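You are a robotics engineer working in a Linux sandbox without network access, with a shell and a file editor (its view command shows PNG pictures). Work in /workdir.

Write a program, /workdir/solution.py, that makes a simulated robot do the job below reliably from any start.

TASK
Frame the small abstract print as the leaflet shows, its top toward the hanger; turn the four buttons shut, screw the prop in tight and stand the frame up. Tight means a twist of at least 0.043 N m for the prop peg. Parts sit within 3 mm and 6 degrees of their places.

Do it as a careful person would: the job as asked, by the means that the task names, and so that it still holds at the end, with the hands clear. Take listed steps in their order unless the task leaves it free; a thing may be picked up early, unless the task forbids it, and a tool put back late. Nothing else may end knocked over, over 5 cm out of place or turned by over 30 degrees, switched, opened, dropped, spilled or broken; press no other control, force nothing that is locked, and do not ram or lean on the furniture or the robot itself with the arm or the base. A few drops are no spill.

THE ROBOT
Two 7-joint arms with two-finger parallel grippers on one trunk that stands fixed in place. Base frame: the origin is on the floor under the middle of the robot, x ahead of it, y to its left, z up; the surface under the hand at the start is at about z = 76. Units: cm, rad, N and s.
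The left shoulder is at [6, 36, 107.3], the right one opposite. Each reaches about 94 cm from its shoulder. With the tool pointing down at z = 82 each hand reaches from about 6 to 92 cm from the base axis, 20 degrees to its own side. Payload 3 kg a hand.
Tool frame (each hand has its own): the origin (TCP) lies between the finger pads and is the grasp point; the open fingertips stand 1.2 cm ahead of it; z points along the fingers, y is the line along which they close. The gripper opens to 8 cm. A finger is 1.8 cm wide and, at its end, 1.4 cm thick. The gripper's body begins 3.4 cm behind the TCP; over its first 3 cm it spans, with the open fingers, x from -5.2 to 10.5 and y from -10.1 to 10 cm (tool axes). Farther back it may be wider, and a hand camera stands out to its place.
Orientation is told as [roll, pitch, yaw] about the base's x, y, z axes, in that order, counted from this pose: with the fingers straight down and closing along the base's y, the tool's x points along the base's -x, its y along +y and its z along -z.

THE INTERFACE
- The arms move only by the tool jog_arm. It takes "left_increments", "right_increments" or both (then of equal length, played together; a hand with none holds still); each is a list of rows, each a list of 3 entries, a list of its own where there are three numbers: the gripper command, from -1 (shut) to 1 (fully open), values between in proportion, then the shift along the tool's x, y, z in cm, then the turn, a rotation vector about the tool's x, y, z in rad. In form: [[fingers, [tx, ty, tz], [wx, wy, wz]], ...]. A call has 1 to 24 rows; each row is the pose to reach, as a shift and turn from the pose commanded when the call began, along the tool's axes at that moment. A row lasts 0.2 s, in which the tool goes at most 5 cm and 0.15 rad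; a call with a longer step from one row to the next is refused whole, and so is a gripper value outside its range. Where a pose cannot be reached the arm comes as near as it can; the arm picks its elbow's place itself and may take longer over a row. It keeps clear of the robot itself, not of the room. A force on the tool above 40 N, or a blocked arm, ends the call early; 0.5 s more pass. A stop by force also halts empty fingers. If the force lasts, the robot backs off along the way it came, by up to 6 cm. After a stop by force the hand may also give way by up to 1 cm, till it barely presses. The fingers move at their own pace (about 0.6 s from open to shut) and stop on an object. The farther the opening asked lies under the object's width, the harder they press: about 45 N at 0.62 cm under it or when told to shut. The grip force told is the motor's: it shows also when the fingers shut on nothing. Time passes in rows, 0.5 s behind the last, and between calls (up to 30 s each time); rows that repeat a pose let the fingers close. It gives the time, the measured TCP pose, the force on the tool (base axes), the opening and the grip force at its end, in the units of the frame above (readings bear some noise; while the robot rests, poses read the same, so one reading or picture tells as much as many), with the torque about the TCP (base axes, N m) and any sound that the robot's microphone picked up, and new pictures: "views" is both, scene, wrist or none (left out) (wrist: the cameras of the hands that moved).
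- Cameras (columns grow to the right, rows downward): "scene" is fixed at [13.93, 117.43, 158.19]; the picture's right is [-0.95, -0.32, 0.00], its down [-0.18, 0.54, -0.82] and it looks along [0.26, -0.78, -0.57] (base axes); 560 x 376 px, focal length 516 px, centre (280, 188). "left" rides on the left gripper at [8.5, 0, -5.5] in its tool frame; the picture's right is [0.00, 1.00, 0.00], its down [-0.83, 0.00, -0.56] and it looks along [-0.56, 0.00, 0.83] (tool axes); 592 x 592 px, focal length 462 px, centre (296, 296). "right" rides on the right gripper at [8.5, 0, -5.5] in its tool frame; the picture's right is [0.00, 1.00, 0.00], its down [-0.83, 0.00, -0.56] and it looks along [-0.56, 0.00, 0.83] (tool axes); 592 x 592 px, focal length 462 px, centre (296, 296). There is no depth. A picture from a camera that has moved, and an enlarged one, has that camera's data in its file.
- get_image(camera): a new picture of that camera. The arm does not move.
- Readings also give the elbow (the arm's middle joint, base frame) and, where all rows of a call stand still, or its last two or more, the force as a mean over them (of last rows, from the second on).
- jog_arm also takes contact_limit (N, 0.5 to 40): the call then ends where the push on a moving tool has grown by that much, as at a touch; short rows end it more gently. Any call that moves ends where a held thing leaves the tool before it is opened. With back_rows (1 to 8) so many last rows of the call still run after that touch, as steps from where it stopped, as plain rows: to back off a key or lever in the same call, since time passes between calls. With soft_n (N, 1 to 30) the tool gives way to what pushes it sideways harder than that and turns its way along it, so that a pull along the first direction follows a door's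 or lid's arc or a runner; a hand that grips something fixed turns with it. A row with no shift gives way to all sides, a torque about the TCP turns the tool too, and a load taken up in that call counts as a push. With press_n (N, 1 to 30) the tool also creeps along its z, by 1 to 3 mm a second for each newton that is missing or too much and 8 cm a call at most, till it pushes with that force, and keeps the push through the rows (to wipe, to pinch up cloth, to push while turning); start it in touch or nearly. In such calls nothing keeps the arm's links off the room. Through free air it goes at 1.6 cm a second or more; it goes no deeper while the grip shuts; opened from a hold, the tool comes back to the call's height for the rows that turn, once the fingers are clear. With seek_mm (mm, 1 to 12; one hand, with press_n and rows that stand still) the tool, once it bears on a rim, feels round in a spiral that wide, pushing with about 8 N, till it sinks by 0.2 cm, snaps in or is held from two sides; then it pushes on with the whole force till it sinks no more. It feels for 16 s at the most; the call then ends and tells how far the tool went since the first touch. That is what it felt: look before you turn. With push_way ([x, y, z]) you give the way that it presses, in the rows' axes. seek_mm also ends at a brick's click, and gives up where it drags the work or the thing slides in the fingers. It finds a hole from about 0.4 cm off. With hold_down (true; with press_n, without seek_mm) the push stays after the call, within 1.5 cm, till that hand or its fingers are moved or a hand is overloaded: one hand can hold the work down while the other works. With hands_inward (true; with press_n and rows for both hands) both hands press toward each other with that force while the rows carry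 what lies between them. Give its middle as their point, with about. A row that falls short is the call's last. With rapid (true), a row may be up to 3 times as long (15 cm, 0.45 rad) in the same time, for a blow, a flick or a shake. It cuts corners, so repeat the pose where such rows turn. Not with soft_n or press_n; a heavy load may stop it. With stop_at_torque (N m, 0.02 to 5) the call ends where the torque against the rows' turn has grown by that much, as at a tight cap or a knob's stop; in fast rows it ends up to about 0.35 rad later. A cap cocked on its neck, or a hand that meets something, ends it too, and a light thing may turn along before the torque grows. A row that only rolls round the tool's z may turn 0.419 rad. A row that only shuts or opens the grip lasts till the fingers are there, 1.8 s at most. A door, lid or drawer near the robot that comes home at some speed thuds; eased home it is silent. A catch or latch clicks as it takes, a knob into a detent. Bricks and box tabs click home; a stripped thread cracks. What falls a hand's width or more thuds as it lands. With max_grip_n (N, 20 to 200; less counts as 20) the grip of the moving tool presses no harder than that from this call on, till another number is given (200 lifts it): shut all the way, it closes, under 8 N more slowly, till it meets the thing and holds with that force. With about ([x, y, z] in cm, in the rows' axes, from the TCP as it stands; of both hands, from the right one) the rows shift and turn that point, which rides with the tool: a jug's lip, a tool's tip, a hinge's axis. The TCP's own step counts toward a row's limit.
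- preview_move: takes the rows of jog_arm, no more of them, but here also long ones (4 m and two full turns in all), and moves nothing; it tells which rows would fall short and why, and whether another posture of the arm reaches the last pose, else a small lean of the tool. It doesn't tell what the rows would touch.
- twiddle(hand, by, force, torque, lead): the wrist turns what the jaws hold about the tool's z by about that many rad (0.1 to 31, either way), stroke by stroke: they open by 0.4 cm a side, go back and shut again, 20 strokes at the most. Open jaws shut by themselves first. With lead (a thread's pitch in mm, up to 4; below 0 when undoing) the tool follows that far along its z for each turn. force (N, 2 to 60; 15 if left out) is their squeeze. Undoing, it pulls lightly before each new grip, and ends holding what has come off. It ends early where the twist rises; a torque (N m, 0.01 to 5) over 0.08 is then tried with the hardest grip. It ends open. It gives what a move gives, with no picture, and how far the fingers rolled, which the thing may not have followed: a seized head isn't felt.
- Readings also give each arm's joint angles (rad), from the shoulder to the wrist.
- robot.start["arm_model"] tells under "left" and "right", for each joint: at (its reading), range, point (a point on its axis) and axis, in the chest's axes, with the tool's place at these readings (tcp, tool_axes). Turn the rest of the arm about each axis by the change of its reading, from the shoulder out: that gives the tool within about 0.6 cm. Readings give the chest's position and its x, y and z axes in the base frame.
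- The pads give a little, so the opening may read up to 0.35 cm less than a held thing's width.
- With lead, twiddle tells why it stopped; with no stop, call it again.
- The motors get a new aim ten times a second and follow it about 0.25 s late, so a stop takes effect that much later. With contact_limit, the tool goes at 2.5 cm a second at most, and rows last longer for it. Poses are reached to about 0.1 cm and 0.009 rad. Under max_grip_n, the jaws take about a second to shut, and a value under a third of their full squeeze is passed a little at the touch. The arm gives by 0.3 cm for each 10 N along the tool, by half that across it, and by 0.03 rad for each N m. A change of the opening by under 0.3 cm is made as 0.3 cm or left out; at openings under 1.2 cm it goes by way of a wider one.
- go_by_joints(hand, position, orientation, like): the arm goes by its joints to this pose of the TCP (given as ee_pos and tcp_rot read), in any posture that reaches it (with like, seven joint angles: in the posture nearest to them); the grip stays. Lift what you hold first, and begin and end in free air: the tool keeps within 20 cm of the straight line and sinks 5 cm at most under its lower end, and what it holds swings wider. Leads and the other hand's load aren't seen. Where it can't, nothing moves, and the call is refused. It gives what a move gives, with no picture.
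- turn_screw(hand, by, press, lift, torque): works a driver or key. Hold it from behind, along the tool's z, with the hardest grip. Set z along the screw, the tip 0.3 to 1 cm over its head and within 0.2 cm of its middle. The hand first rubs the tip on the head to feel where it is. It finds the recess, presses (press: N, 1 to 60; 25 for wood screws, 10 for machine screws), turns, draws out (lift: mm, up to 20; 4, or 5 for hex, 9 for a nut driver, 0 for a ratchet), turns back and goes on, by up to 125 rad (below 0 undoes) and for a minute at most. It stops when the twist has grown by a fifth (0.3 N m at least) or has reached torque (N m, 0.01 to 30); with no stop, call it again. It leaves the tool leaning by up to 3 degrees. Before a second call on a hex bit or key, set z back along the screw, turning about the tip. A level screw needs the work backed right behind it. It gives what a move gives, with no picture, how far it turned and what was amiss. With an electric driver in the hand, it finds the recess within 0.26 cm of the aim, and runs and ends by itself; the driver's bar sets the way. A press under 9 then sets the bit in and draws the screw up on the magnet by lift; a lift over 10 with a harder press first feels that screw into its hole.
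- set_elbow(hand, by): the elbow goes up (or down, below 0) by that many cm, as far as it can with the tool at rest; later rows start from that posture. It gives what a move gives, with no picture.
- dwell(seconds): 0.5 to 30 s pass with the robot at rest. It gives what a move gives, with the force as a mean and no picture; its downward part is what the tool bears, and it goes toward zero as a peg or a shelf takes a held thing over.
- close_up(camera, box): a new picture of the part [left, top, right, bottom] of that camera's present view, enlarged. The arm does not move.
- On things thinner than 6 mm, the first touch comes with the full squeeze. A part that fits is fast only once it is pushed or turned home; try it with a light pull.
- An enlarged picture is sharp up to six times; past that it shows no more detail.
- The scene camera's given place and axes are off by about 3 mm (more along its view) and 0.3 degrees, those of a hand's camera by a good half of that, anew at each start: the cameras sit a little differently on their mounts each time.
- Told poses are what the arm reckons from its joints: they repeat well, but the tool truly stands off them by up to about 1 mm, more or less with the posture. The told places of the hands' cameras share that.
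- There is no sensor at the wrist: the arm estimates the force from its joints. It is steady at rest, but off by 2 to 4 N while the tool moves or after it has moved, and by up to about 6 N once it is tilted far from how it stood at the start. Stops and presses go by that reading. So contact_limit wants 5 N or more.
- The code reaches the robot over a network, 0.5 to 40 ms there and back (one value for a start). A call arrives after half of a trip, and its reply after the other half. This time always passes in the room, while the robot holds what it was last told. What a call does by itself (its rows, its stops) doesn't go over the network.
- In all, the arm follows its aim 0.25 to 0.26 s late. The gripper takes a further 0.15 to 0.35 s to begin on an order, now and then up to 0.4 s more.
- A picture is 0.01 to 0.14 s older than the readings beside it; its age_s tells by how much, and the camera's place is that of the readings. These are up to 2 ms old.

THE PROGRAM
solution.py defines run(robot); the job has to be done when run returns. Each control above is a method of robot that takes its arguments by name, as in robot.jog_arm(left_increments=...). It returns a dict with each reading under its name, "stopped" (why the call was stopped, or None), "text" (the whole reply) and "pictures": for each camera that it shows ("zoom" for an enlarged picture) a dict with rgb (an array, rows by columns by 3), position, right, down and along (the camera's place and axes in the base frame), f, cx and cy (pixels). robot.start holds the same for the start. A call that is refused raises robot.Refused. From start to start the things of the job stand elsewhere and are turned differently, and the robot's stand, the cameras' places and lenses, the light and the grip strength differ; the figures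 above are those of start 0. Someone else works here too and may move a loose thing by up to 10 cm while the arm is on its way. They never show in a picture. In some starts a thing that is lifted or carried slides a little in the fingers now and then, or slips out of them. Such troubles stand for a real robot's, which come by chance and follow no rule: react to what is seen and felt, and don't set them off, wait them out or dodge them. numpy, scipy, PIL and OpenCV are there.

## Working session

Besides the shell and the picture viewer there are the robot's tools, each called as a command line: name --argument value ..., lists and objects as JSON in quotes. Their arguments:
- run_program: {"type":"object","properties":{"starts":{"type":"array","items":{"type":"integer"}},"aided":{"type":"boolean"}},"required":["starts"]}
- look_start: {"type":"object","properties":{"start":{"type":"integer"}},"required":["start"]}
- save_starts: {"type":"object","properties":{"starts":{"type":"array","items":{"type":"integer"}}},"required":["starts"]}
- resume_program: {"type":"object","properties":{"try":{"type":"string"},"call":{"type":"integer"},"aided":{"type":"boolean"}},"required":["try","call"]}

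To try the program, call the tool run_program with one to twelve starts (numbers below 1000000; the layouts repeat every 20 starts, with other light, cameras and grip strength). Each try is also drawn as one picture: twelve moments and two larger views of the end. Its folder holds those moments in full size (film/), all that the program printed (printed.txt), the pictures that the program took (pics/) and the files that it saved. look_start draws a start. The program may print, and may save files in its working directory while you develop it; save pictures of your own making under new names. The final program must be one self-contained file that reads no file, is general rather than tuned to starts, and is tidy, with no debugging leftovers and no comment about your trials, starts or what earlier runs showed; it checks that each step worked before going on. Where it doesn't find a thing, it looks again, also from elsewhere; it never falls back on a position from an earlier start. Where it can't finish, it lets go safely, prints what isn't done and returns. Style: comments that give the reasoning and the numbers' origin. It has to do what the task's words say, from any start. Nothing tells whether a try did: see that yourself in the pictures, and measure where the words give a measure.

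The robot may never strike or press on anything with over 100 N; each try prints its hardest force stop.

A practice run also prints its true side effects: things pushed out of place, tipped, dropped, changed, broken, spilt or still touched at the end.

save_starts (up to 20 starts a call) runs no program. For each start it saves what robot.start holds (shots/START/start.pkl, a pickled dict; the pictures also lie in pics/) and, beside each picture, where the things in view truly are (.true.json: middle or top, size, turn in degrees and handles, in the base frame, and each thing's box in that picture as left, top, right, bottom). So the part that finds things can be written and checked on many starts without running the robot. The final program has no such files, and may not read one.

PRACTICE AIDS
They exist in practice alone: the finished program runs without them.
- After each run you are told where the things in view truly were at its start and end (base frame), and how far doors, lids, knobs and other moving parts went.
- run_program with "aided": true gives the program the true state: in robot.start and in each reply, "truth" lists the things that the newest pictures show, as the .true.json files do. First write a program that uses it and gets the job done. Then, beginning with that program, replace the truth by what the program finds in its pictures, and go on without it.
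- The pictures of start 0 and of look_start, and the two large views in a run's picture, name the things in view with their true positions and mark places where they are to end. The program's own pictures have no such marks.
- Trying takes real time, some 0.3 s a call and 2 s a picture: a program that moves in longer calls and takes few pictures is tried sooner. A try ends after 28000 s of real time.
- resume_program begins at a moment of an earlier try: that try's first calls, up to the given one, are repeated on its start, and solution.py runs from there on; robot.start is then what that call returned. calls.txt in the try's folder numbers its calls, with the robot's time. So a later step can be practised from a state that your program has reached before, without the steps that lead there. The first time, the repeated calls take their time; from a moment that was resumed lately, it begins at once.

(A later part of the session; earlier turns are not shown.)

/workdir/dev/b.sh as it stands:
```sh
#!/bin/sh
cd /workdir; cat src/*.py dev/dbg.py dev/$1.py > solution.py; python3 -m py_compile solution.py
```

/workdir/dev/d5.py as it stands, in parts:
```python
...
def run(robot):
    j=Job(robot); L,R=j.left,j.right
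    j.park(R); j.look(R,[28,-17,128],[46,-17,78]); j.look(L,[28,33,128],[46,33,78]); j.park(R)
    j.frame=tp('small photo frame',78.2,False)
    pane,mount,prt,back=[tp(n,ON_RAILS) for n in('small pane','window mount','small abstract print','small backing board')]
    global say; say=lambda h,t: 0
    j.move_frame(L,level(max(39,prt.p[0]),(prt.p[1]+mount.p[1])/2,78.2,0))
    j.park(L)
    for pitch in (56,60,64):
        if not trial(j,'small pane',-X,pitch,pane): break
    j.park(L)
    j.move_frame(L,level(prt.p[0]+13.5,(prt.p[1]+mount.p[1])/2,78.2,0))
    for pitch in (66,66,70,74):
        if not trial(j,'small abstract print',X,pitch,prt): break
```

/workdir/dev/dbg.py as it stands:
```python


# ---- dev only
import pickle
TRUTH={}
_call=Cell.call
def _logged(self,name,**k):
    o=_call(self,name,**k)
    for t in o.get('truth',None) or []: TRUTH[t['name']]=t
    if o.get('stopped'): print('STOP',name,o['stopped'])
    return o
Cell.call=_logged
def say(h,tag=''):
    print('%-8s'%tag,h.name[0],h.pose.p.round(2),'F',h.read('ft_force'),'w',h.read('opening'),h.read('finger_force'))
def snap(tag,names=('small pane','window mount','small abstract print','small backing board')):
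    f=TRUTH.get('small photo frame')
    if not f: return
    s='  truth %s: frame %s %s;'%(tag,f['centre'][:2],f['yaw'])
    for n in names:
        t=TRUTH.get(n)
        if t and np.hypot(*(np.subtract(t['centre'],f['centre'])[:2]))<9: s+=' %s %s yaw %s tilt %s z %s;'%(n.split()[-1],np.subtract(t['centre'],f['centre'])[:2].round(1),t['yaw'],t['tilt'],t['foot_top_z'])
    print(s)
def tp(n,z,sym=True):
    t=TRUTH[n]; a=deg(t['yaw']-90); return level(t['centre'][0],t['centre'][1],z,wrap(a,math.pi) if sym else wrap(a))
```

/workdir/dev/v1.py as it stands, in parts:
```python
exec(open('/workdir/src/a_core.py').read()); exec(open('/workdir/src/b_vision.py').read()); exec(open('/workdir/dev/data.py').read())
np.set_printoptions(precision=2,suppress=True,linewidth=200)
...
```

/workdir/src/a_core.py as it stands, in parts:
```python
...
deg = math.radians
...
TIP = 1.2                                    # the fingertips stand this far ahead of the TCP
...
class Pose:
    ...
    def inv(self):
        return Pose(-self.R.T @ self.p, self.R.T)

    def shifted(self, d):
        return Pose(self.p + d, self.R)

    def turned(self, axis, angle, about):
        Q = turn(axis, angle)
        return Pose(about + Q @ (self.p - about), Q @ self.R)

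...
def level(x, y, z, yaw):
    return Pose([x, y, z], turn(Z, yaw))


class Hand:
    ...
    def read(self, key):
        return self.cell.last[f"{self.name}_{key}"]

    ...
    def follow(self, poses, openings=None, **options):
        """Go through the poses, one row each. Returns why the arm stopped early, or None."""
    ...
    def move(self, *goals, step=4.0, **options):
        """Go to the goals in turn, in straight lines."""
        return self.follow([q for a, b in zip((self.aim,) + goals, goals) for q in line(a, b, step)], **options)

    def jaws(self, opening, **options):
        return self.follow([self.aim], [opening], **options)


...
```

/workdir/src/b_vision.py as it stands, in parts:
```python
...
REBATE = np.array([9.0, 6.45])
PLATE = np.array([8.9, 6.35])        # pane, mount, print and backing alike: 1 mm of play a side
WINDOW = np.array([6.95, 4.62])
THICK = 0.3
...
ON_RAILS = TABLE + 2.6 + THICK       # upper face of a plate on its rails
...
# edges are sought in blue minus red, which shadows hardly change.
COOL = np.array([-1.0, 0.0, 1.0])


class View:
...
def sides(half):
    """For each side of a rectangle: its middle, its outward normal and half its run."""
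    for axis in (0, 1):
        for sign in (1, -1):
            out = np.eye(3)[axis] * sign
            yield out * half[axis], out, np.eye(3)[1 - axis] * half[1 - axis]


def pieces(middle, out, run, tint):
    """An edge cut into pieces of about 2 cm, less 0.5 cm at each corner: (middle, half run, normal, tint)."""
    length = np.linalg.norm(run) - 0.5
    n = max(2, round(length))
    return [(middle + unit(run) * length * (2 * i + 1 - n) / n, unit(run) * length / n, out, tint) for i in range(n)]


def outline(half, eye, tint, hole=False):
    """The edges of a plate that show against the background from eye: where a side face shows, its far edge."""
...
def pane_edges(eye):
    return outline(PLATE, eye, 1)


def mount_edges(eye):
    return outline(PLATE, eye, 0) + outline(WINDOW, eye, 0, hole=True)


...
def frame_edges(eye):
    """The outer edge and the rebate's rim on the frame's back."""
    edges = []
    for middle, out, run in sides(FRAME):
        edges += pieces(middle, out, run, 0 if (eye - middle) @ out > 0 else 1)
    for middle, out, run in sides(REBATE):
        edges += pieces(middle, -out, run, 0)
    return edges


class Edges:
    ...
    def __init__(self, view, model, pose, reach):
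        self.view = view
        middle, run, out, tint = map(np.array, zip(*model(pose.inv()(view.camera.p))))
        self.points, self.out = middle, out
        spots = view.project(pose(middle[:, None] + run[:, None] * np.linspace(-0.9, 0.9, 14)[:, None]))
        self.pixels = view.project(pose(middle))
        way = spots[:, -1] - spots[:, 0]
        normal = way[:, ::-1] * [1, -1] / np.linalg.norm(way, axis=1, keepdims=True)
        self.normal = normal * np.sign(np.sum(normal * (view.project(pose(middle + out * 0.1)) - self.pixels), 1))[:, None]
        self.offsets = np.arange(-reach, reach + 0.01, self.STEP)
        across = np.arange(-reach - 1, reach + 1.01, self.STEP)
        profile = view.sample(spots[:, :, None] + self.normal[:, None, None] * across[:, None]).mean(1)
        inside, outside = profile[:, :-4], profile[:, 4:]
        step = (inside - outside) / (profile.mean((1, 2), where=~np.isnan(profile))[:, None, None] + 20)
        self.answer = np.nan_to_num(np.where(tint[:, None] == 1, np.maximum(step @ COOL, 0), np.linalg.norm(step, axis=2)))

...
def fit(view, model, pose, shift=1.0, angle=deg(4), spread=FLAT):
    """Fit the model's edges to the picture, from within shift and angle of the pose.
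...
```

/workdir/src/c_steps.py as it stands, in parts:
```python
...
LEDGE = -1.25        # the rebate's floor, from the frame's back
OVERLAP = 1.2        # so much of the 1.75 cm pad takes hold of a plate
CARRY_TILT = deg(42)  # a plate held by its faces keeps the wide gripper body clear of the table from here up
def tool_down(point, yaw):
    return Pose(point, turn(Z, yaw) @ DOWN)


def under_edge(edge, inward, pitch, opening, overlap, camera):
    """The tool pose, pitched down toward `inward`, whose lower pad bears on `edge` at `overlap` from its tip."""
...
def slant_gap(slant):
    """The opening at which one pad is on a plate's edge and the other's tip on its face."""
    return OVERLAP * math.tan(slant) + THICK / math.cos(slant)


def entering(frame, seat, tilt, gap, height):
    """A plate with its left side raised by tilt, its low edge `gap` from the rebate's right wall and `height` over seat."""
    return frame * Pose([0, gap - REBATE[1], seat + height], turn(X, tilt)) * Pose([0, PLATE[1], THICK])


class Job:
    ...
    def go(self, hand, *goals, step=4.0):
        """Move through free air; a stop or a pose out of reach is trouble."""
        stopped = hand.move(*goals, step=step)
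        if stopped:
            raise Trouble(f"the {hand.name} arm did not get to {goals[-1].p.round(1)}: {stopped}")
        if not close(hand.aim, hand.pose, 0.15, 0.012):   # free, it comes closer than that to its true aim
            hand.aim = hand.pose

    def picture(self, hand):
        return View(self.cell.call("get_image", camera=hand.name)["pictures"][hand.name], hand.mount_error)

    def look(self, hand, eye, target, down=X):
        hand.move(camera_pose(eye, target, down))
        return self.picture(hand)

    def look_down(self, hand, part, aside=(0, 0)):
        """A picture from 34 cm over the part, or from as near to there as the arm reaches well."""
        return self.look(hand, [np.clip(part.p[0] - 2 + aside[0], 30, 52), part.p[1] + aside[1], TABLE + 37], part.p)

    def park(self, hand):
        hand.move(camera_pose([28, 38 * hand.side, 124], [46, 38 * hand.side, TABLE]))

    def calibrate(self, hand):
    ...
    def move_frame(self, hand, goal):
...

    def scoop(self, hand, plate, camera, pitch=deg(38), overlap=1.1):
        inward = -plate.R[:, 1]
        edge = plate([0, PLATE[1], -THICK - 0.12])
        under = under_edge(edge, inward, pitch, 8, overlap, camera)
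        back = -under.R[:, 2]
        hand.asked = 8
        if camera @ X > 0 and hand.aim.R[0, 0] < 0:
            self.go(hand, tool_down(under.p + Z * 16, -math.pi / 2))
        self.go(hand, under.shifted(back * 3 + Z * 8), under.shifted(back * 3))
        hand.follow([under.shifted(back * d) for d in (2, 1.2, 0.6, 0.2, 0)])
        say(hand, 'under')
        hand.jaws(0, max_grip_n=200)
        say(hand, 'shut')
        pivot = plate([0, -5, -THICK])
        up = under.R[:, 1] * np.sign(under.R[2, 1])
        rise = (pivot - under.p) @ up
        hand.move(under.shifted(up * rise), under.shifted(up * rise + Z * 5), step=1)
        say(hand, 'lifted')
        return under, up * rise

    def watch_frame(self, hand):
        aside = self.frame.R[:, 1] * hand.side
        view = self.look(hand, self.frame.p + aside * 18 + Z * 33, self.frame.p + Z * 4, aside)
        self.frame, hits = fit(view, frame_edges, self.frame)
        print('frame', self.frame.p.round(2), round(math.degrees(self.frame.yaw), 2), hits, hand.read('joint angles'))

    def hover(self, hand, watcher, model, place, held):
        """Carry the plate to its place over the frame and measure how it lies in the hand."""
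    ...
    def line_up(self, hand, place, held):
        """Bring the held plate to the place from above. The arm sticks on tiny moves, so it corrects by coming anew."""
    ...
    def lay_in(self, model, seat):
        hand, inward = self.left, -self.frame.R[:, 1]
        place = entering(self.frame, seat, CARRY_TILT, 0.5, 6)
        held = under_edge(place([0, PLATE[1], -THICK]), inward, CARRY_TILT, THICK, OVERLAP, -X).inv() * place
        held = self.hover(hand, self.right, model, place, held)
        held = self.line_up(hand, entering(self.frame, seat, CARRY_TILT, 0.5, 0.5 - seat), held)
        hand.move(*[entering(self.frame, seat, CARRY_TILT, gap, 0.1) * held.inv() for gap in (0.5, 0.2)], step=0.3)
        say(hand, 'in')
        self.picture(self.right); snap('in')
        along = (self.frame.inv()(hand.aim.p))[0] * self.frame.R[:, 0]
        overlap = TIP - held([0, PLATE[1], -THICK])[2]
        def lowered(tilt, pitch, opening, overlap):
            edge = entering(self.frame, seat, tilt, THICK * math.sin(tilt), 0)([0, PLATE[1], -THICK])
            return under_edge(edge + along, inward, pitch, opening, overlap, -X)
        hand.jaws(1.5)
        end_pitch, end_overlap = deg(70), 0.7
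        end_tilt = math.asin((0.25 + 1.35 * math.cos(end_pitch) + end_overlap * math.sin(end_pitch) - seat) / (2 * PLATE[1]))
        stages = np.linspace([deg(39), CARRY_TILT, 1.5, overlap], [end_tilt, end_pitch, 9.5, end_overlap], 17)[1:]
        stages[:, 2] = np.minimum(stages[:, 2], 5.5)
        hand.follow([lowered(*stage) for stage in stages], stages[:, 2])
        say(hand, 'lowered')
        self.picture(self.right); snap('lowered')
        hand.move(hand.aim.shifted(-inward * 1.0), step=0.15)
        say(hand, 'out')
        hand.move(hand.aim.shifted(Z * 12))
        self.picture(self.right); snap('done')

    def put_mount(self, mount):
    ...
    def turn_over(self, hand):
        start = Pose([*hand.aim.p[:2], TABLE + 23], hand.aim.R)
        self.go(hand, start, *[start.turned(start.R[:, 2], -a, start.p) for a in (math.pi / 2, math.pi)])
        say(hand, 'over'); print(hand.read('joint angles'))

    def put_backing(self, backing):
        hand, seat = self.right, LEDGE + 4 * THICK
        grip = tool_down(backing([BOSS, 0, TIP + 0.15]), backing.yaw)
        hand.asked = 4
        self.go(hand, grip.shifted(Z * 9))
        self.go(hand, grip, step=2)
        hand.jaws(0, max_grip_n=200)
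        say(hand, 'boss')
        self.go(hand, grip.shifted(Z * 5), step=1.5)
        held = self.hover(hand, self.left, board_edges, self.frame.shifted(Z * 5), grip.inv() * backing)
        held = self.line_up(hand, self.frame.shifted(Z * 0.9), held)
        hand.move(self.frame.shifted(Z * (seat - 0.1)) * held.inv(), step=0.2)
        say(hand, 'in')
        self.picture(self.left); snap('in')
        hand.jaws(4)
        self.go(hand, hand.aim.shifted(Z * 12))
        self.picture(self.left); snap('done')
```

```bash
cd /workdir; python3 - <<'E'
s=open('src/c_steps.py').read()
a=s.index("    def scoop"); b=s.index("    def watch_frame")
new='''    def pinch_up(self, hand, plate, camera):
        inward = -plate.R[:, 1]
        edge = plate([0, PLATE[1], -THICK])
        up = inward * math.sin(PINCH_PITCH) + Z * math.cos(PINCH_PITCH)
        hand.asked = slant_gap(PINCH_PITCH) + 0.7
        start = under_edge(edge - up * 0.35, inward, PINCH_PITCH, hand.asked, OVERLAP, camera)
        back = -start.R[:, 2]
        if camera @ X > 0:
            self.go(hand, tool_down(start.p + Z * 16, -math.pi / 2))
        self.go(hand, start.shifted(back * 3 + Z * 8), start.shifted(back * 3))
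        hand.follow([start.shifted(back * d) for d in (2, 1.2, 0.6, 0.2, 0)])
        hand.jaws(0, max_grip_n=200)
        say(hand, 'pinched')
        radius = PLATE[1] + 5
        def rolled(s):
            tilt, pitch = CARRY_TILT * s, PINCH_PITCH + (CARRY_TILT - PINCH_PITCH) * s
            at = edge + radius * (Z * math.sin(tilt) + inward * (1 - math.cos(tilt)))
            return under_edge(at, inward, pitch, slant_gap(pitch - tilt), OVERLAP, camera)
        hand.follow([rolled(s) for s in np.arange(1, 11) / 10])
        hand.move(hand.aim.shifted(Z * 5), step=1.5)
        say(hand, 'lifted')

'''
s=s[:a]+new+s[b:]
s=s.replace("OVERLAP = 1.2 ","PINCH_PITCH = deg(57)\nOVERLAP = 1.15 ")
s=s.replace("view = self.look(hand, self.frame.p + aside * 18 + Z * 33, self.frame.p + Z * 4, aside)","eye = self.frame.p + aside * 18 + Z * 33\n        view = self.look(hand, [min(eye[0], 62), *eye[1:]], self.frame.p + Z * 4, aside)")
open('src/c_steps.py','w').write(s)
E
cat > dev/d2.py <<'E'
def run(robot):
    j=Job(robot); L,R=j.left,j.right
    j.park(R); j.park(L)
    j.look(R,[28,-17,128],[46,-17,78]); j.look(L,[28,33,128],[46,33,78])
    j.frame=tp('small photo frame',78.2,False)
    pane,mount,prt,back=[tp(n,ON_RAILS) for n in('small pane','window mount','small abstract print','small backing board')]
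    j.park(L); j.calibrate(R); j.calibrate(L)
    ym=(prt.p[1]+mount.p[1])/2
    j.move_frame(L,level(prt.p[0]+13.3,ym,78.2,0))
    pane,hits=fit(j.look_down(L,pane,(-12,-12)),pane_edges,pane); print('PANE',hits)
    j.watch_frame(R)
    j.pinch_up(L,pane,-X)
    j.lay_in(pane_edges,LEDGE)
    mount,hits=fit(j.look_down(L,mount),mount_edges,mount); print('MOUNT',hits)
    j.watch_frame(R)
    j.put_mount(mount)
    j.park(R)
    prt,hits=fit(j.look_down(L,prt,(0,8)),board_edges,prt); print('PRINT',hits)
    j.pinch_up(L,prt,X)
    j.turn_over(L)
    j.go(L,L.aim.shifted(Y*(j.frame.p[1]+16-L.aim.p[1])))
    j.watch_frame(R)
    j.lay_in(board_edges,LEDGE+2*THICK)
    j.watch_frame(R); j.park(R)
    j.move_frame(L,level(np.clip(prt.p[0],43,max(55,prt.p[0]-6.5)),ym,78.2,0))
    j.park(L)
    back,hits=fit(j.look_down(R,back),board_edges,back); print('BACK',hits)
    j.watch_frame(L)
    j.put_backing(back)
E
sh dev/b.sh d2
```

```text
(no output)
```

run_program --starts '[5]' --aided true

```text
start 5: the program crashed; ended at 177 s after 103 calls; force stops 1, the hardest at 68 N; side effects: fr print is still touched; picture: runs/021_start5/film.png
truly, at the start (base frame, cm): small photo frame middle [53.0, 20.0, 77.1], turned 90.0 degrees; small pane middle [46.0, 53.1, 78.7], turned -92.0 degrees; window mount middle [45.5, 37.1, 78.7], turned -92.0 degrees; small abstract print middle [46.3, 2.5, 78.7], turned -88.0 degrees; small backing board middle [47.0, -13.5, 79.2], turned 92.0 degrees; prop peg middle [59.3, -5.1, 80.7], turned -87.0 degrees; upper right turn button middle [46.5, 27.2, 78.6], turned to 0.0 degrees (shut 0.0, open 180.0); print board middle [49.1, -5.4, 77.6], turned -88.0 degrees; lower right turn button middle [57.0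, 27.2, 78.6], turned to 0.0 degrees (shut 0.0, open 180.0); upper left turn button middle [48.5, 12.8, 78.6], turned to 0.0 degrees (shut 0.0, open 180.0); pane board middle [45.8, 45.1, 77.3], turned -92.0 degrees; lower left turn button middle [59.0, 12.8, 78.6], turned to 0.0 degrees (shut 0.0, open 180.0); checked cloth middle [69.9, -18.2, 76.6], its own corners [[76.4, -22.8, 76.5], [78.1, -25.6, 76.3], [78.7, -25.0, 76.1], [70.2, -17.1, 77.0]], 26% lying open; spray bottle trigger middle [62.4, 63.6, 98.5], turned to -0.0 degrees (shut 0.0, open 20.0); left table drawer middle [54.7, 34.0, 67.1], slid to 0.0 (shut 0.0, open 34.0); spray bottle middle [63.0, 60.0, 89.5], turned -80.0 degrees
truly, at the end (base frame, cm): small photo frame middle [59.6, 19.2, 77.1], turned 90.0 degrees; small pane middle [59.6, 19.2, 77.1], turned -90.0 degrees; window mount middle [59.7, 19.2, 77.4], turned -90.0 degrees; small abstract print middle [59.7, 19.2, 77.7], turned -90.0 degrees; small backing board middle [47.0, -13.5, 79.2], turned 92.0 degrees; prop peg middle [59.3, -5.1, 80.7], turned -87.0 degrees; upper right turn button middle [53.2, 26.5, 78.6], turned to 0.0 degrees (shut 0.0, open 180.0); upper left turn button middle [55.1, 12.1, 78.6], turned to 0.0 degrees (shut 0.0, open 180.0); lower left turn button middle [65.6, 12.0, 78.6], turned to 0.0 degrees (shut 0.0, open 180.0); left table drawer middle [54.7, 34.0, 67.1], slid to 0.0 (shut 0.0, open 34.0); print board middle [49.1, -5.4, 77.6], turned -88.0 degrees; pane board middle [45.8, 45.1, 77.3], turned -92.0 degrees; dry-wipe marker middle [67.6, 49.6, 76.9], turned -108.0 degrees; framing leaflet middle [85.0, 26.8, 88.4], turned -90.0 degrees; marker cap middle [72.5, 48.0, 76.9], turned -108.0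 degrees; sand abstract print middle [80.7, -3.3, 76.0], its own corners [[66.5, 8.1, 76.0], [65.2, -12.9, 76.0], [94.9, -14.6, 76.0], [96.1, 6.3, 76.0]], 100% lying open
truly, parts that move: upper right turn button turns from 0 (shut) to 180 (open) degrees: 0 at the start, 0 to 0 on the way, 0 at the end; lower right turn button turns from 0 (shut) to 180 (open) degrees: 0 at the start, 0 to 0 on the way, 0 at the end; upper left turn button turns from 0 (shut) to 180 (open) degrees: 0 at the start, 0 to 0 on the way, 0 at the end; lower left turn button turns from 0 (shut) to 180 (open) degrees: 0 at the start, 0 to 0 on the way, 0 at the end; spray bottle trigger turns from 0 (shut) to 20 (open) degrees: -0 at the start, -0 to -0 on the way, -0 at the end; left table drawer slides from 0 (shut) to 340 (open) mm: 0 at the start, 0 to 0 on the way, 0 at the end; right table drawer slides from 0 (shut) to 340 (open) mm: 0 at the start, 0 to 0 on the way, 0 at the end
6.02 99.02] F [-0.1, -0.6, 0.3] w 0.21 33.0
[1.927, -0.682, -1.424, 2.634, 0.326, 0.216, 0.126]
frame [59.58 19.43 78.2 ] -0.34 [1.         1.         0.94444444 1.        ] [0.45, 0.325, -0.005, 1.997, 1.534, 0.972, 0.934]
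in hand [-0.027  0.053 -0.046] [ 0.17 -0.02 -0.12] [1. 1. 1. 1.] [1.958, -0.813, -1.874, 2.269, 0.129, 0.604, -0.14]
   miss [-0.052  0.067 -0.007] [ 0.04  0.09 -0.16]
   miss [-0.062  0.124 -0.018] [ 0.04  0.09 -0.16]
   miss [0.078 0.079 0.036] [ 0.04  0.09 -0.16]
   miss [0.021 0.016 0.051] [-0.19  0.06  0.4 ]
in       l [59.62 22.52 86.28] F [-0.1, 0.5, 0.7] w 0.21 32.6
  truth in: frame [59.6, 19.3] 90.0; pane [-0.1  0. ] yaw -90.0 tilt 0 z [77.0, 77.3]; mount [0. 0.] yaw -90.0 tilt 0 z [77.3, 77.6]; print [ 0.  -1.6] yaw -90.0 tilt 138 z [77.6, 86.3];
lowered  l [59.64 23.17 81.08] F [-0.1, 1.2, 1.3] w 5.55 0.4
  truth lowered: frame [59.6, 19.2] 90.0; pane [-0.1  0. ] yaw -90.0 tilt 0 z [77.0, 77.3]; mount [0. 0.] yaw -90.0 tilt 0 z [77.2, 77.5]; print [ 0.  -0.1] yaw -90.0 tilt 173 z [77.5, 79.4];
out      l [59.63 24.13 81.05] F [-0.6, 0.1, 0.6] w 5.53 0.1
  truth done: frame [59.6, 19.2] 90.0; pane [-0.1  0. ] yaw -90.0 tilt 0 z [77.0, 77.3]; mount [0. 0.] yaw -90.0 tilt 0 z [77.3, 77.6]; print [0. 0.] yaw -90.0 tilt 180 z [77.6, 77.9];
frame [59.57 19.36 78.2 ] -0.39 [0.78571429 0.57142857 0.94444444 1.        ] [0.45, 0.325, -0.003, 1.997, 1.538, 0.97, 0.93]
STOP jog_arm stopped in row 4 (left hand): the force on the tool passed its limit at 68 N (the readings are from after the stop); the commanded pose is now the measured one
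Traceback (most recent call last):
  File "solution.py", line 581, in run
    j.move_frame(L,level(np.clip(prt.p[0],43,max(55,prt.p[0]-6.5)),ym,78.2,0))
    ~~~~~~~~~~~~^^^^^^^^^^^^^^^^^^^^^^^^^^^^^^^^^^^^^^^^^^^^^^^^^^^^^^^^^^^^^^
  File "solution.py", line 399, in move_frame
    self.go(hand, grip, step=2)
    ~~~~~~~^^^^^^^^^^^^^^^^^^^^
  File "solution.py", line 364, in go
    raise Trouble(f"the {hand.name} arm did not get to {goals[-1].p.round(1)}: {stopped}")
<run_path>.Trouble: the left arm did not get to [49.8 19.4 78.3]: stopped in row 4 (left hand): the force on the tool passed its limit at 68 N (the readings are from after the stop); the commanded pose is now the measured one
```

```bash
cd /workdir; tail -12 runs/021_start5/calls.txt; python3 - <<'E'
s=open('src/b_vision.py').read()
s=s.replace("COOL = np.array([-1.0, 0.0, 1.0])","COOL = np.array([-1.0, 0.0, 1.0])\nYELLOW = np.array([0.0, 1.5, -1.5])\nANY = np.zeros(3)")
s=s.replace("outline(PLATE, eye, 1)","outline(PLATE, eye, COOL)").replace("outline(PLATE, eye, 0) + outline(WINDOW, eye, 0,","outline(PLATE, eye, ANY) + outline(WINDOW, eye, ANY,")
s=s.replace("    return outline(PLATE, eye, 0)\n","    return outline(PLATE, eye, ANY)\n\n\ndef backing_edges(eye):\n    return outline(PLATE, eye, YELLOW)\n")
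s=s.replace("0 if (eye - middle) @ out > 0 else 1)","ANY if (eye - middle) @ out > 0 else COOL)").replace("pieces(middle, -out, run, 0)","pieces(middle, -out, run, ANY)")
s=s.replace("np.where(tint[:, None] == 1, np.maximum(step @ COOL, 0), np.linalg.norm(step, axis=2))","np.where(tint.any(1)[:, None], np.maximum(np.sum(step * tint[:, None], 2), 0), np.linalg.norm(step, axis=2))")
open('src/b_vision.py','w').write(s)
s=open('src/c_steps.py').read()
s=s.replace("self.left, board_edges, self.frame.shifted(Z * 5)","self.left, backing_edges, self.frame.shifted(Z * 5)")
s+='''
    def pull_frame(self, x):
        hand = self.left
        hook = tool_down(self.frame([1.3 - REBATE[0], 0, LEDGE + 3 * THICK + TIP]), self.frame.yaw)
        hand.asked = 8
        self.go(hand, hook.shifted(Z * 8), hook.shifted(Z))
        hand.move(hook.shifted(-Z * 0.1), step=0.3)
        say(hand, 'hooked')
        hand.move(hand.aim.shifted(X * (x - self.frame.p[0] - 0.4)), step=1)
        say(hand, 'pulled')
        self.go(hand, hand.aim.shifted(X * 0.2 + Z * 10))
        self.frame = self.frame.shifted(X * (x - self.frame.p[0]))

    def turn_button(self, hand, end, side):
        pivot = self.frame([5.25 * end, 7.2 * side, 0])
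        grip = tool_down(pivot - self.frame.R[:, 0] * 1.3 * side + Z * (0.45 + TIP), self.frame.yaw)
        hand.asked = 2.0
        self.go(hand, grip.shifted(Z * 4), grip.shifted(Z * 1.2))
        hand.move(grip, step=0.4)
        say(hand, 'tab')
        hand.jaws(0, max_grip_n=200)
        say(hand, 'held')
        hand.follow([grip.turned(Z, a, pivot) for a in np.linspace(0, math.pi / 2, 13)[1:]])
        say(hand, 'turned'); print(hand.read('torque'))
        hand.jaws(2.0)
        self.go(hand, hand.aim.shifted(Z * 4))
'''
open('src/c_steps.py','w').write(s)
E
cat > dev/d6.py <<'E'
def run(robot):
    j=Job(robot); L,R=j.left,j.right
    j.frame=level(59.6,19.3,78.2,0); back=level(47,-13.5,ON_RAILS,deg(2))
    j.watch_frame(R); j.park(R)
    j.pull_frame(46.3)
    j.park(L)
    back,hits=fit(j.look_down(R,back),board_edges,back); print('BACK',hits)
    j.watch_frame(L); snap('pulled')
    j.put_backing(back)
    j.watch_frame(L)
    j.park(R)
    for e,s in ((1,1),(-1,1),(-1,-1),(1,-1)): j.turn_button(L,e,s)
    j.watch_frame(L); snap('buttons')
E
sh dev/b.sh d6
```

```text
92 160.3 s get_image
93 161.4 s jog_arm
94 165.3 s jog_arm
95 165.3 s get_image
96 167.2 s jog_arm
97 168.4 s jog_arm
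98 168.4 s get_image
99 169.1 s jog_arm
100 169.2 s get_image
101 172.5 s jog_arm
102 175.7 s jog_arm
103 177.2 s jog_arm
```

resume_program --try "021_start5" --call 100 --aided true

```text
start 5: the program ran to its end; ended at 255 s after 56 calls; force stops 1, the hardest at 43 N; side effects: none; picture: runs/022_start5/film.png
truly, at the start (base frame, cm): small photo frame middle [53.0, 20.0, 77.1], turned 90.0 degrees; small pane middle [46.0, 53.1, 78.7], turned -92.0 degrees; window mount middle [45.5, 37.1, 78.7], turned -92.0 degrees; small abstract print middle [46.3, 2.5, 78.7], turned -88.0 degrees; small backing board middle [47.0, -13.5, 79.2], turned 92.0 degrees; prop peg middle [59.3, -5.1, 80.7], turned -87.0 degrees; upper right turn button middle [46.5, 27.2, 78.6], turned to 0.0 degrees (shut 0.0, open 180.0); print board middle [49.1, -5.4, 77.6], turned -88.0 degrees; lower right turn button middle [57.0, 27.2, 78.6], turned to 0.0 degrees (shut 0.0, open 180.0); upper left turn button middle [48.5, 12.8, 78.6], turned to 0.0 degrees (shut 0.0, open 180.0); pane board middle [45.8, 45.1, 77.3], turned -92.0 degrees; lower left turn button middle [59.0, 12.8, 78.6], turned to 0.0 degrees (shut 0.0, open 180.0); checked cloth middle [69.9, -18.2, 76.6], its own corners [[76.4, -22.8, 76.5], [78.1, -25.6, 76.3], [78.7, -25.0, 76.1], [70.2, -17.1, 77.0]], 26% lying open; spray bottle trigger middle [62.4, 63.6, 98.5], turned to -0.0 degrees (shut 0.0, open 20.0); left table drawer middle [54.7, 34.0, 67.1], slid to 0.0 (shut 0.0, open 34.0); spray bottle middle [63.0, 60.0, 89.5], turned -80.0 degrees
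truly, at the end (base frame, cm): small photo frame middle [48.0, 18.9, 77.1], turned 99.0 degrees; small backing board middle [48.0, 18.9, 78.5], turned 98.0 degrees; prop peg middle [59.3, -5.1, 80.7], turned -87.0 degrees; lower right turn button middle [51.9, 25.8, 78.6], turned to 79.3 degrees (shut 0.0, open 180.0); upper right turn button middle [40.6, 24.9, 78.6], turned to 9.5 degrees (shut 0.0, open 180.0); pane board middle [45.8, 45.1, 77.3], turned -92.0 degrees; spray bottle trigger middle [62.4, 63.6, 98.5], turned to -0.0 degrees (shut 0.0, open 20.0); spray bottle middle [63.0, 60.0, 89.5], turned -80.0 degrees; lower left turn button middle [55.1, 12.7, 78.6], turned to 0.0 degrees (shut 0.0, open 180.0); upper left turn button middle [44.7, 11.1, 78.6], turned to 0.0 degrees (shut 0.0, open 180.0); dry-wipe marker middle [67.6, 49.6, 76.9], turned -108.0 degrees; left table drawer middle [54.7, 34.0, 67.1], slid to 0.0 (shut 0.0, open 34.0); marker cap middle [72.5, 48.0, 76.9], turned -108.0 degrees; tumbler middle [78.0, 51.0, 80.6], turned -90.0 degrees; framing leaflet middle [85.0, 26.8, 88.4], turned -90.0 degrees
truly, parts that move: upper right turn button turns from 0 (shut) to 180 (open) degrees: 0 at the start, 0 to 9.5 on the way, 9.5 at the end; lower right turn button turns from 0 (shut) to 180 (open) degrees: 0 at the start, 0 to 79.3 on the way, 79.3 at the end; upper left turn button turns from 0 (shut) to 180 (open) degrees: 0 at the start, 0 to 0 on the way, 0 at the end; lower left turn button turns from 0 (shut) to 180 (open) degrees: 0 at the start, 0 to 0 on the way, 0 at the end; spray bottle trigger turns from 0 (shut) to 20 (open) degrees: -0 at the start, -0 to -0 on the way, -0 at the end; left table drawer slides from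 0 (shut) to 340 (open) mm: 0 at the start, 0 to 0 on the way, 0 at the end; right table drawer slides from 0 (shut) to 340 (open) mm: 0 at the start, 0 to 0 on the way, 0 at the end
 tilt 0 z [77.3, 77.6]; print [-0.1 -0.1] yaw -90.0 tilt 180 z [77.6, 77.9];
boss     r [ 54.27 -13.24  80.22] F [-0.3, -0.2, 1.3] w 1.96 32.5
in hand [ 0.007  0.048 -0.275] [-0.03  0.18 -0.16] [0.    1.    1.    0.625] [0.857, 0.831, 0.003, 1.407, -0.005, 0.899, 0.864]
   miss [ 0.108 -0.035 -0.054] [ 0.09 -0.05  0.02]
   miss [ 0.058 -0.095 -0.034] [ 0.09 -0.05  0.02]
   miss [-0.142  0.014 -0.014] [ 0.09 -0.05  0.02]
   miss [-0.002 -0.015 -0.004] [ 0.09 -0.05  0.02]
in       r [53.57 19.45 79.84] F [0.3, 2.3, 2.4] w 1.96 33.0
  truth in: frame [46.2, 19.3] 90.0; pane [ 0.  -0.1] yaw -90.0 tilt 0 z [77.0, 77.3]; mount [-0.1 -0.1] yaw -90.0 tilt 0 z [77.3, 77.6]; print [-0.1 -0.1] yaw -90.0 tilt 180 z [77.6, 77.9]; board [0.  0.1] yaw 90.0 tilt 0 z [78.2, 79.5];
  truth done: frame [46.2, 19.3] 90.0; pane [ 0.  -0.1] yaw -90.0 tilt 0 z [77.0, 77.3]; mount [-0.1 -0.1] yaw -90.0 tilt 0 z [77.2, 77.5]; print [-0.1 -0.1] yaw -90.0 tilt 180 z [77.5, 77.8]; board [0.1 0.1] yaw 90.0 tilt 2 z [77.8, 79.5];
frame [46.35 19.5  78.2 ] -0.08 [0.42857143 0.71428571 0.66666667 0.61111111] [1.124, -0.899, -1.496, 2.538, 0.262, 1.026, 1.222]
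tab      l [50.38 26.66 79.82] F [-1.1, 0.1, 0.0] w 2.01 0.1
held     l [50.39 26.67 79.83] F [-1.2, 0.2, 0.0] w 0.25 32.3
turned   l [51.63 25.47 79.88] F [-0.1, 0.7, 0.7] w 0.25 33.7
[0.1, -0.16, -0.21]
tab      l [39.76 26.68 80.38] F [-5.1, 2.4, 19.9] w 2.01 0.1
held     l [39.91 26.49 80.44] F [-1.9, -4.5, 19.5] w 0.0 24.9
STOP jog_arm stopped in row 3 (left hand): the force on the tool passed its limit at 43 N (the readings are from after the stop); the commanded pose is now the measured one
turned   l [40.03 26.15 80.51] F [-0.7, -4.2, 12.6] w 0.06 2.4
[-0.37, -0.14, -0.14]
tab      l [42.45 12.29 79.89] F [-0.1, -0.5, 0.6] w 1.99 0.0
held     l [42.45 12.28 79.9 ] F [0.0, -0.5, 0.6] w 0.0 25.5
turned   l [41.12 13.56 79.89] F [0.3, -0.4, 1.2] w 0.0 25.6
[0.07, -0.14, -0.3]
tab      l [52.92 12.25 79.9 ] F [-0.1, 0.3, 0.9] w 1.99 0.0
held     l [52.92 12.26 79.9 ] F [-0.1, 0.3, 0.8] w 0.0 25.2
turned   l [51.61 13.63 79.88] F [0.1, 0.4, 0.8] w 0.0 25.8
[-0.12, -0.26, -0.06]
frame [46.82 18.99 78.2 ] 7.52 [0.14285714 0.21428571 0.44444444 0.66666667] [1.077, -0.539, -1.452, 2.51, 0.611, 1.169, 0.942]
  truth buttons: frame [48.0, 18.9] 99.0; pane [0. 0.] yaw -82.0 tilt 0 z [77.0, 77.3]; mount [0. 0.] yaw -82.0 tilt 0 z [77.2, 77.5]; print [0. 0.] yaw -82.0 tilt 180 z [77.5, 77.8]; board [0. 0.] yaw 98.0 tilt 0 z [77.8, 79.1];
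```

```bash
cd /workdir; head -12 runs/022_start5/printed.txt | cut -c1-220; ls runs/022_start5/pics/*.png | tail -12; cat dev/mont.py
```

```text
frame [59.43 19.36 78.2 ] -0.41 [0.57142857 0.5        0.94444444 0.61111111] [0.447, 0.323, -0.005, 2.0, 1.534, 0.974, 0.929]
hooked   l [51.74 19.35 79.07] F [-0.9, -1.0, 2.9] w 8.0 0.2
pulled   l [38.22 19.37 79.08] F [1.9, -0.5, 3.7] w 8.0 0.0
BACK [1. 0. 1. 1.]
frame [46.32 19.49 78.2 ] -0.18 [1.         0.57142857 1.         0.72222222] [1.126, -0.901, -1.497, 2.539, 0.264, 1.023, 1.223]
  truth pulled: frame [46.2, 19.3] 90.0; pane [ 0.  -0.1] yaw -90.0 tilt 0 z [77.0, 77.3]; mount [-0.1 -0.1] yaw -90.0 tilt 0 z [77.3, 77.6]; print [-0.1 -0.1] yaw -90.0 tilt 180 z [77.6, 77.9];
boss     r [ 54.27 -13.24  80.22] F [-0.3, -0.2, 1.3] w 1.96 32.5
in hand [ 0.007  0.048 -0.275] [-0.03  0.18 -0.16] [0.    1.    1.    0.625] [0.857, 0.831, 0.003, 1.407, -0.005, 0.899, 0.864]
   miss [ 0.108 -0.035 -0.054] [ 0.09 -0.05  0.02]
   miss [ 0.058 -0.095 -0.034] [ 0.09 -0.05  0.02]
   miss [-0.142  0.014 -0.014] [ 0.09 -0.05  0.02]
   miss [-0.002 -0.015 -0.004] [ 0.09 -0.05  0.02]
runs/022_start5/pics/125_right.png
runs/022_start5/pics/127_right.png
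runs/022_start5/pics/137_right.png
runs/022_start5/pics/139_left.png
runs/022_start5/pics/146_left.png
runs/022_start5/pics/152_left.png
runs/022_start5/pics/156_left.png
runs/022_start5/pics/158_left.png
runs/022_start5/pics/188_left.png
import sys,cv2,numpy as np
# usage: mont.py out cols rot(0/1) scale files...
out,cols,r,sc=sys.argv[1],int(sys.argv[2]),int(sys.argv[3]),float(sys.argv[4])
ims=[]
import os
for f in sys.argv[5:]:
    i=cv2.imread(f)
    if r: i=i[::-1,::-1].copy()
    if sc!=1: i=cv2.resize(i,None,fx=sc,fy=sc,interpolation=cv2.INTER_AREA if sc<1 else cv2.INTER_CUBIC)
    cv2.putText(i,'/'.join(f.split('/')[-2:])[-34:],(4,14),0,0.45,(0,255,255),1)
    ims.append(i)
h=max(i.shape[0] for i in ims);w=max(i.shape[1] for i in ims)
ims=[cv2.copyMakeBorder(i,0,h-i.shape[0],0,w-i.shape[1],0) for i in ims]
while len(ims)%cols: ims.append(np.zeros_like(ims[0]))
cv2.imwrite(out,np.vstack([np.hstack(ims[k:k+cols]) for k in range(0,len(ims),cols)]))
```

```bash
cd /workdir; p=runs/022_start5/pics; python3 dev/mont.py dev/m.png 3 0 1 $p/137_right.png $p/139_left.png $p/146_left.png $p/156_left.png $p/158_left.png $p/188_left.png; cat runs/022_start5/calls.txt | sed -n '100,135p' | tr '\n' ';'
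```

```text
100 169.2 s get_image;101 169.9 s jog_arm;102 169.9 s get_image;103 173.3 s jog_arm;104 174.8 s jog_arm;105 176.2 s jog_arm;106 179.5 s jog_arm;107 180.7 s jog_arm;108 183.1 s jog_arm;109 185.2 s jog_arm;110 185.2 s get_image;111 188.6 s jog_arm;112 188.6 s get_image;113 190.2 s jog_arm;114 191.7 s jog_arm;115 192.8 s jog_arm;116 194.2 s jog_arm;117 196.7 s jog_arm;118 196.7 s get_image;119 198.5 s jog_arm;120 200.0 s jog_arm;121 201.5 s jog_arm;122 203.0 s jog_arm;123 204.8 s jog_arm;124 204.8 s get_image;125 205.9 s jog_arm;126 207.2 s jog_arm;127 207.2 s get_image;128 207.9 s jog_arm;129 208.0 s get_image;130 211.9 s jog_arm;131 215.8 s jog_arm;132 217.2 s jog_arm;133 218.3 s jog_arm;134 221.2 s jog_arm;135 222.3 s jog_arm;
```

View /workdir/dev/m.png

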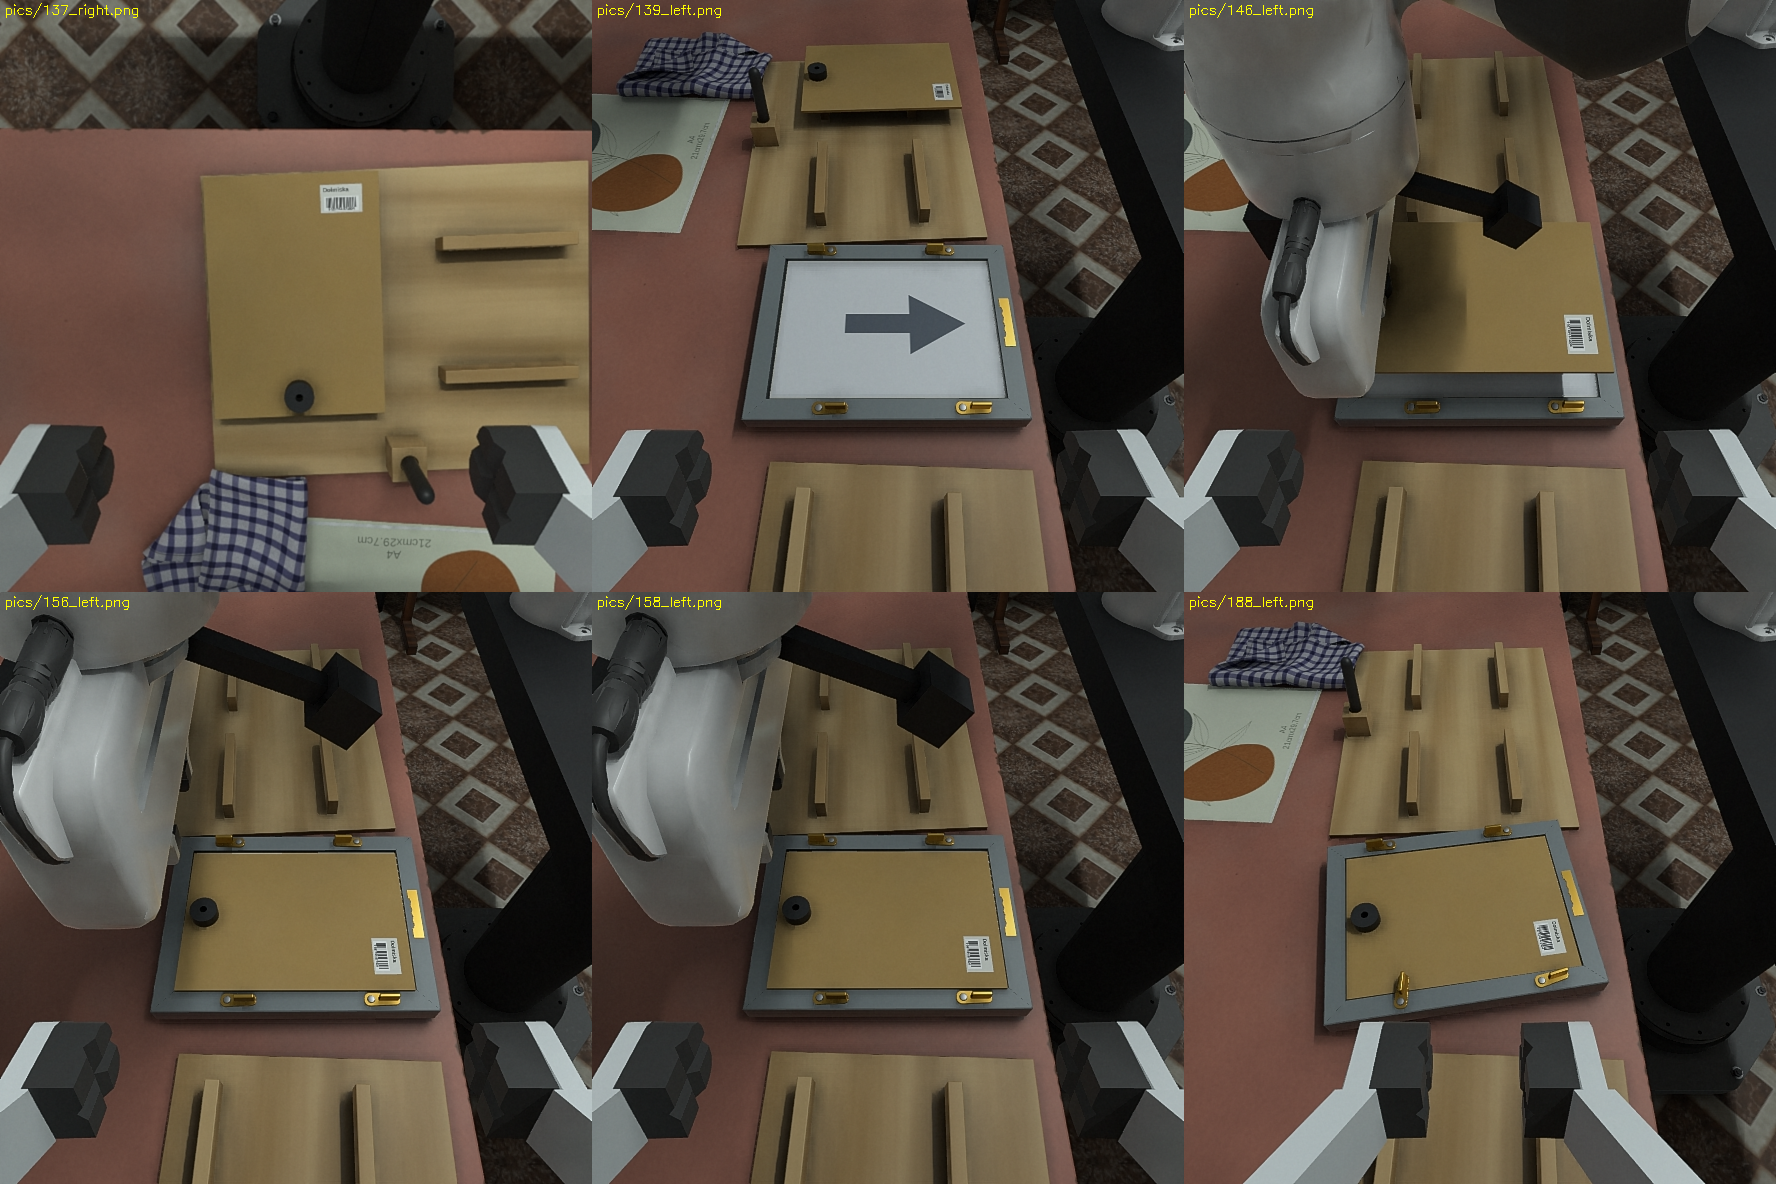

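```bash
cd /workdir; python3 - <<'E'
s=open('src/b_vision.py').read()
s=s.replace("    return outline(PLATE, eye, YELLOW)\n","    return [piece for side in sides(PLATE) for piece in pieces(*side, YELLOW)]\n")
s=s.replace("ANY = np.zeros(3)","BRIGHT = np.ones(3) / 3 ** 0.5\nANY = np.zeros(3)")
s=s.replace("ANY if (eye - middle) @ out > 0 else COOL)","BRIGHT if (eye - middle) @ out > 0 else COOL)")
s=s.replace("        edges += pieces(middle, -out, run, ANY)","        if (eye - middle) @ out < 0:\n            edges += pieces(middle, -out, run, BRIGHT)")
open('src/b_vision.py','w').write(s)
s=open('src/c_steps.py').read()
a=s.index("        held = self.hover(hand, self.left, backing_edges"); b=s.index("        say(hand, 'in')\n        self.picture(self.left)")
s=s[:a]+'''        seat -= THICK
        tilt = deg(5)
        held = self.hover(hand, self.left, backing_edges, entering(self.frame, seat, tilt, 0.5, 5), grip.inv() * backing)
        held = self.line_up(hand, entering(self.frame, seat, tilt, 0.4, 0.5 - seat), held)
        hand.move(*[entering(self.frame, seat, *at) * held.inv() for at in ((tilt, 0.4, 0), (tilt, -0.05, 0), (tilt, 0.05, 0), (0, 0.05, -0.1))], step=0.2)
'''+s[b:]
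open('src/c_steps.py','w').write(s)
E
cat > dev/d6.py <<'E'
def run(robot):
    j=Job(robot); L,R=j.left,j.right
    j.frame=level(46.3,19.3,78.2,0); back=level(47,-13.5,ON_RAILS,deg(2))
    j.calibrate(L)
    back,hits=fit(j.look_down(R,back),board_edges,back); print('BACK',hits)
    j.watch_frame(L); snap('pulled')
    j.put_backing(back)
    j.park(R)
    for e,s in ((1,1),(-1,1),(-1,-1),(1,-1)):
        j.watch_frame(L)
        j.turn_button(L,e,s)
    j.watch_frame(L); snap('buttons')
E
sh dev/b.sh d6
```

```text
(no output)
```

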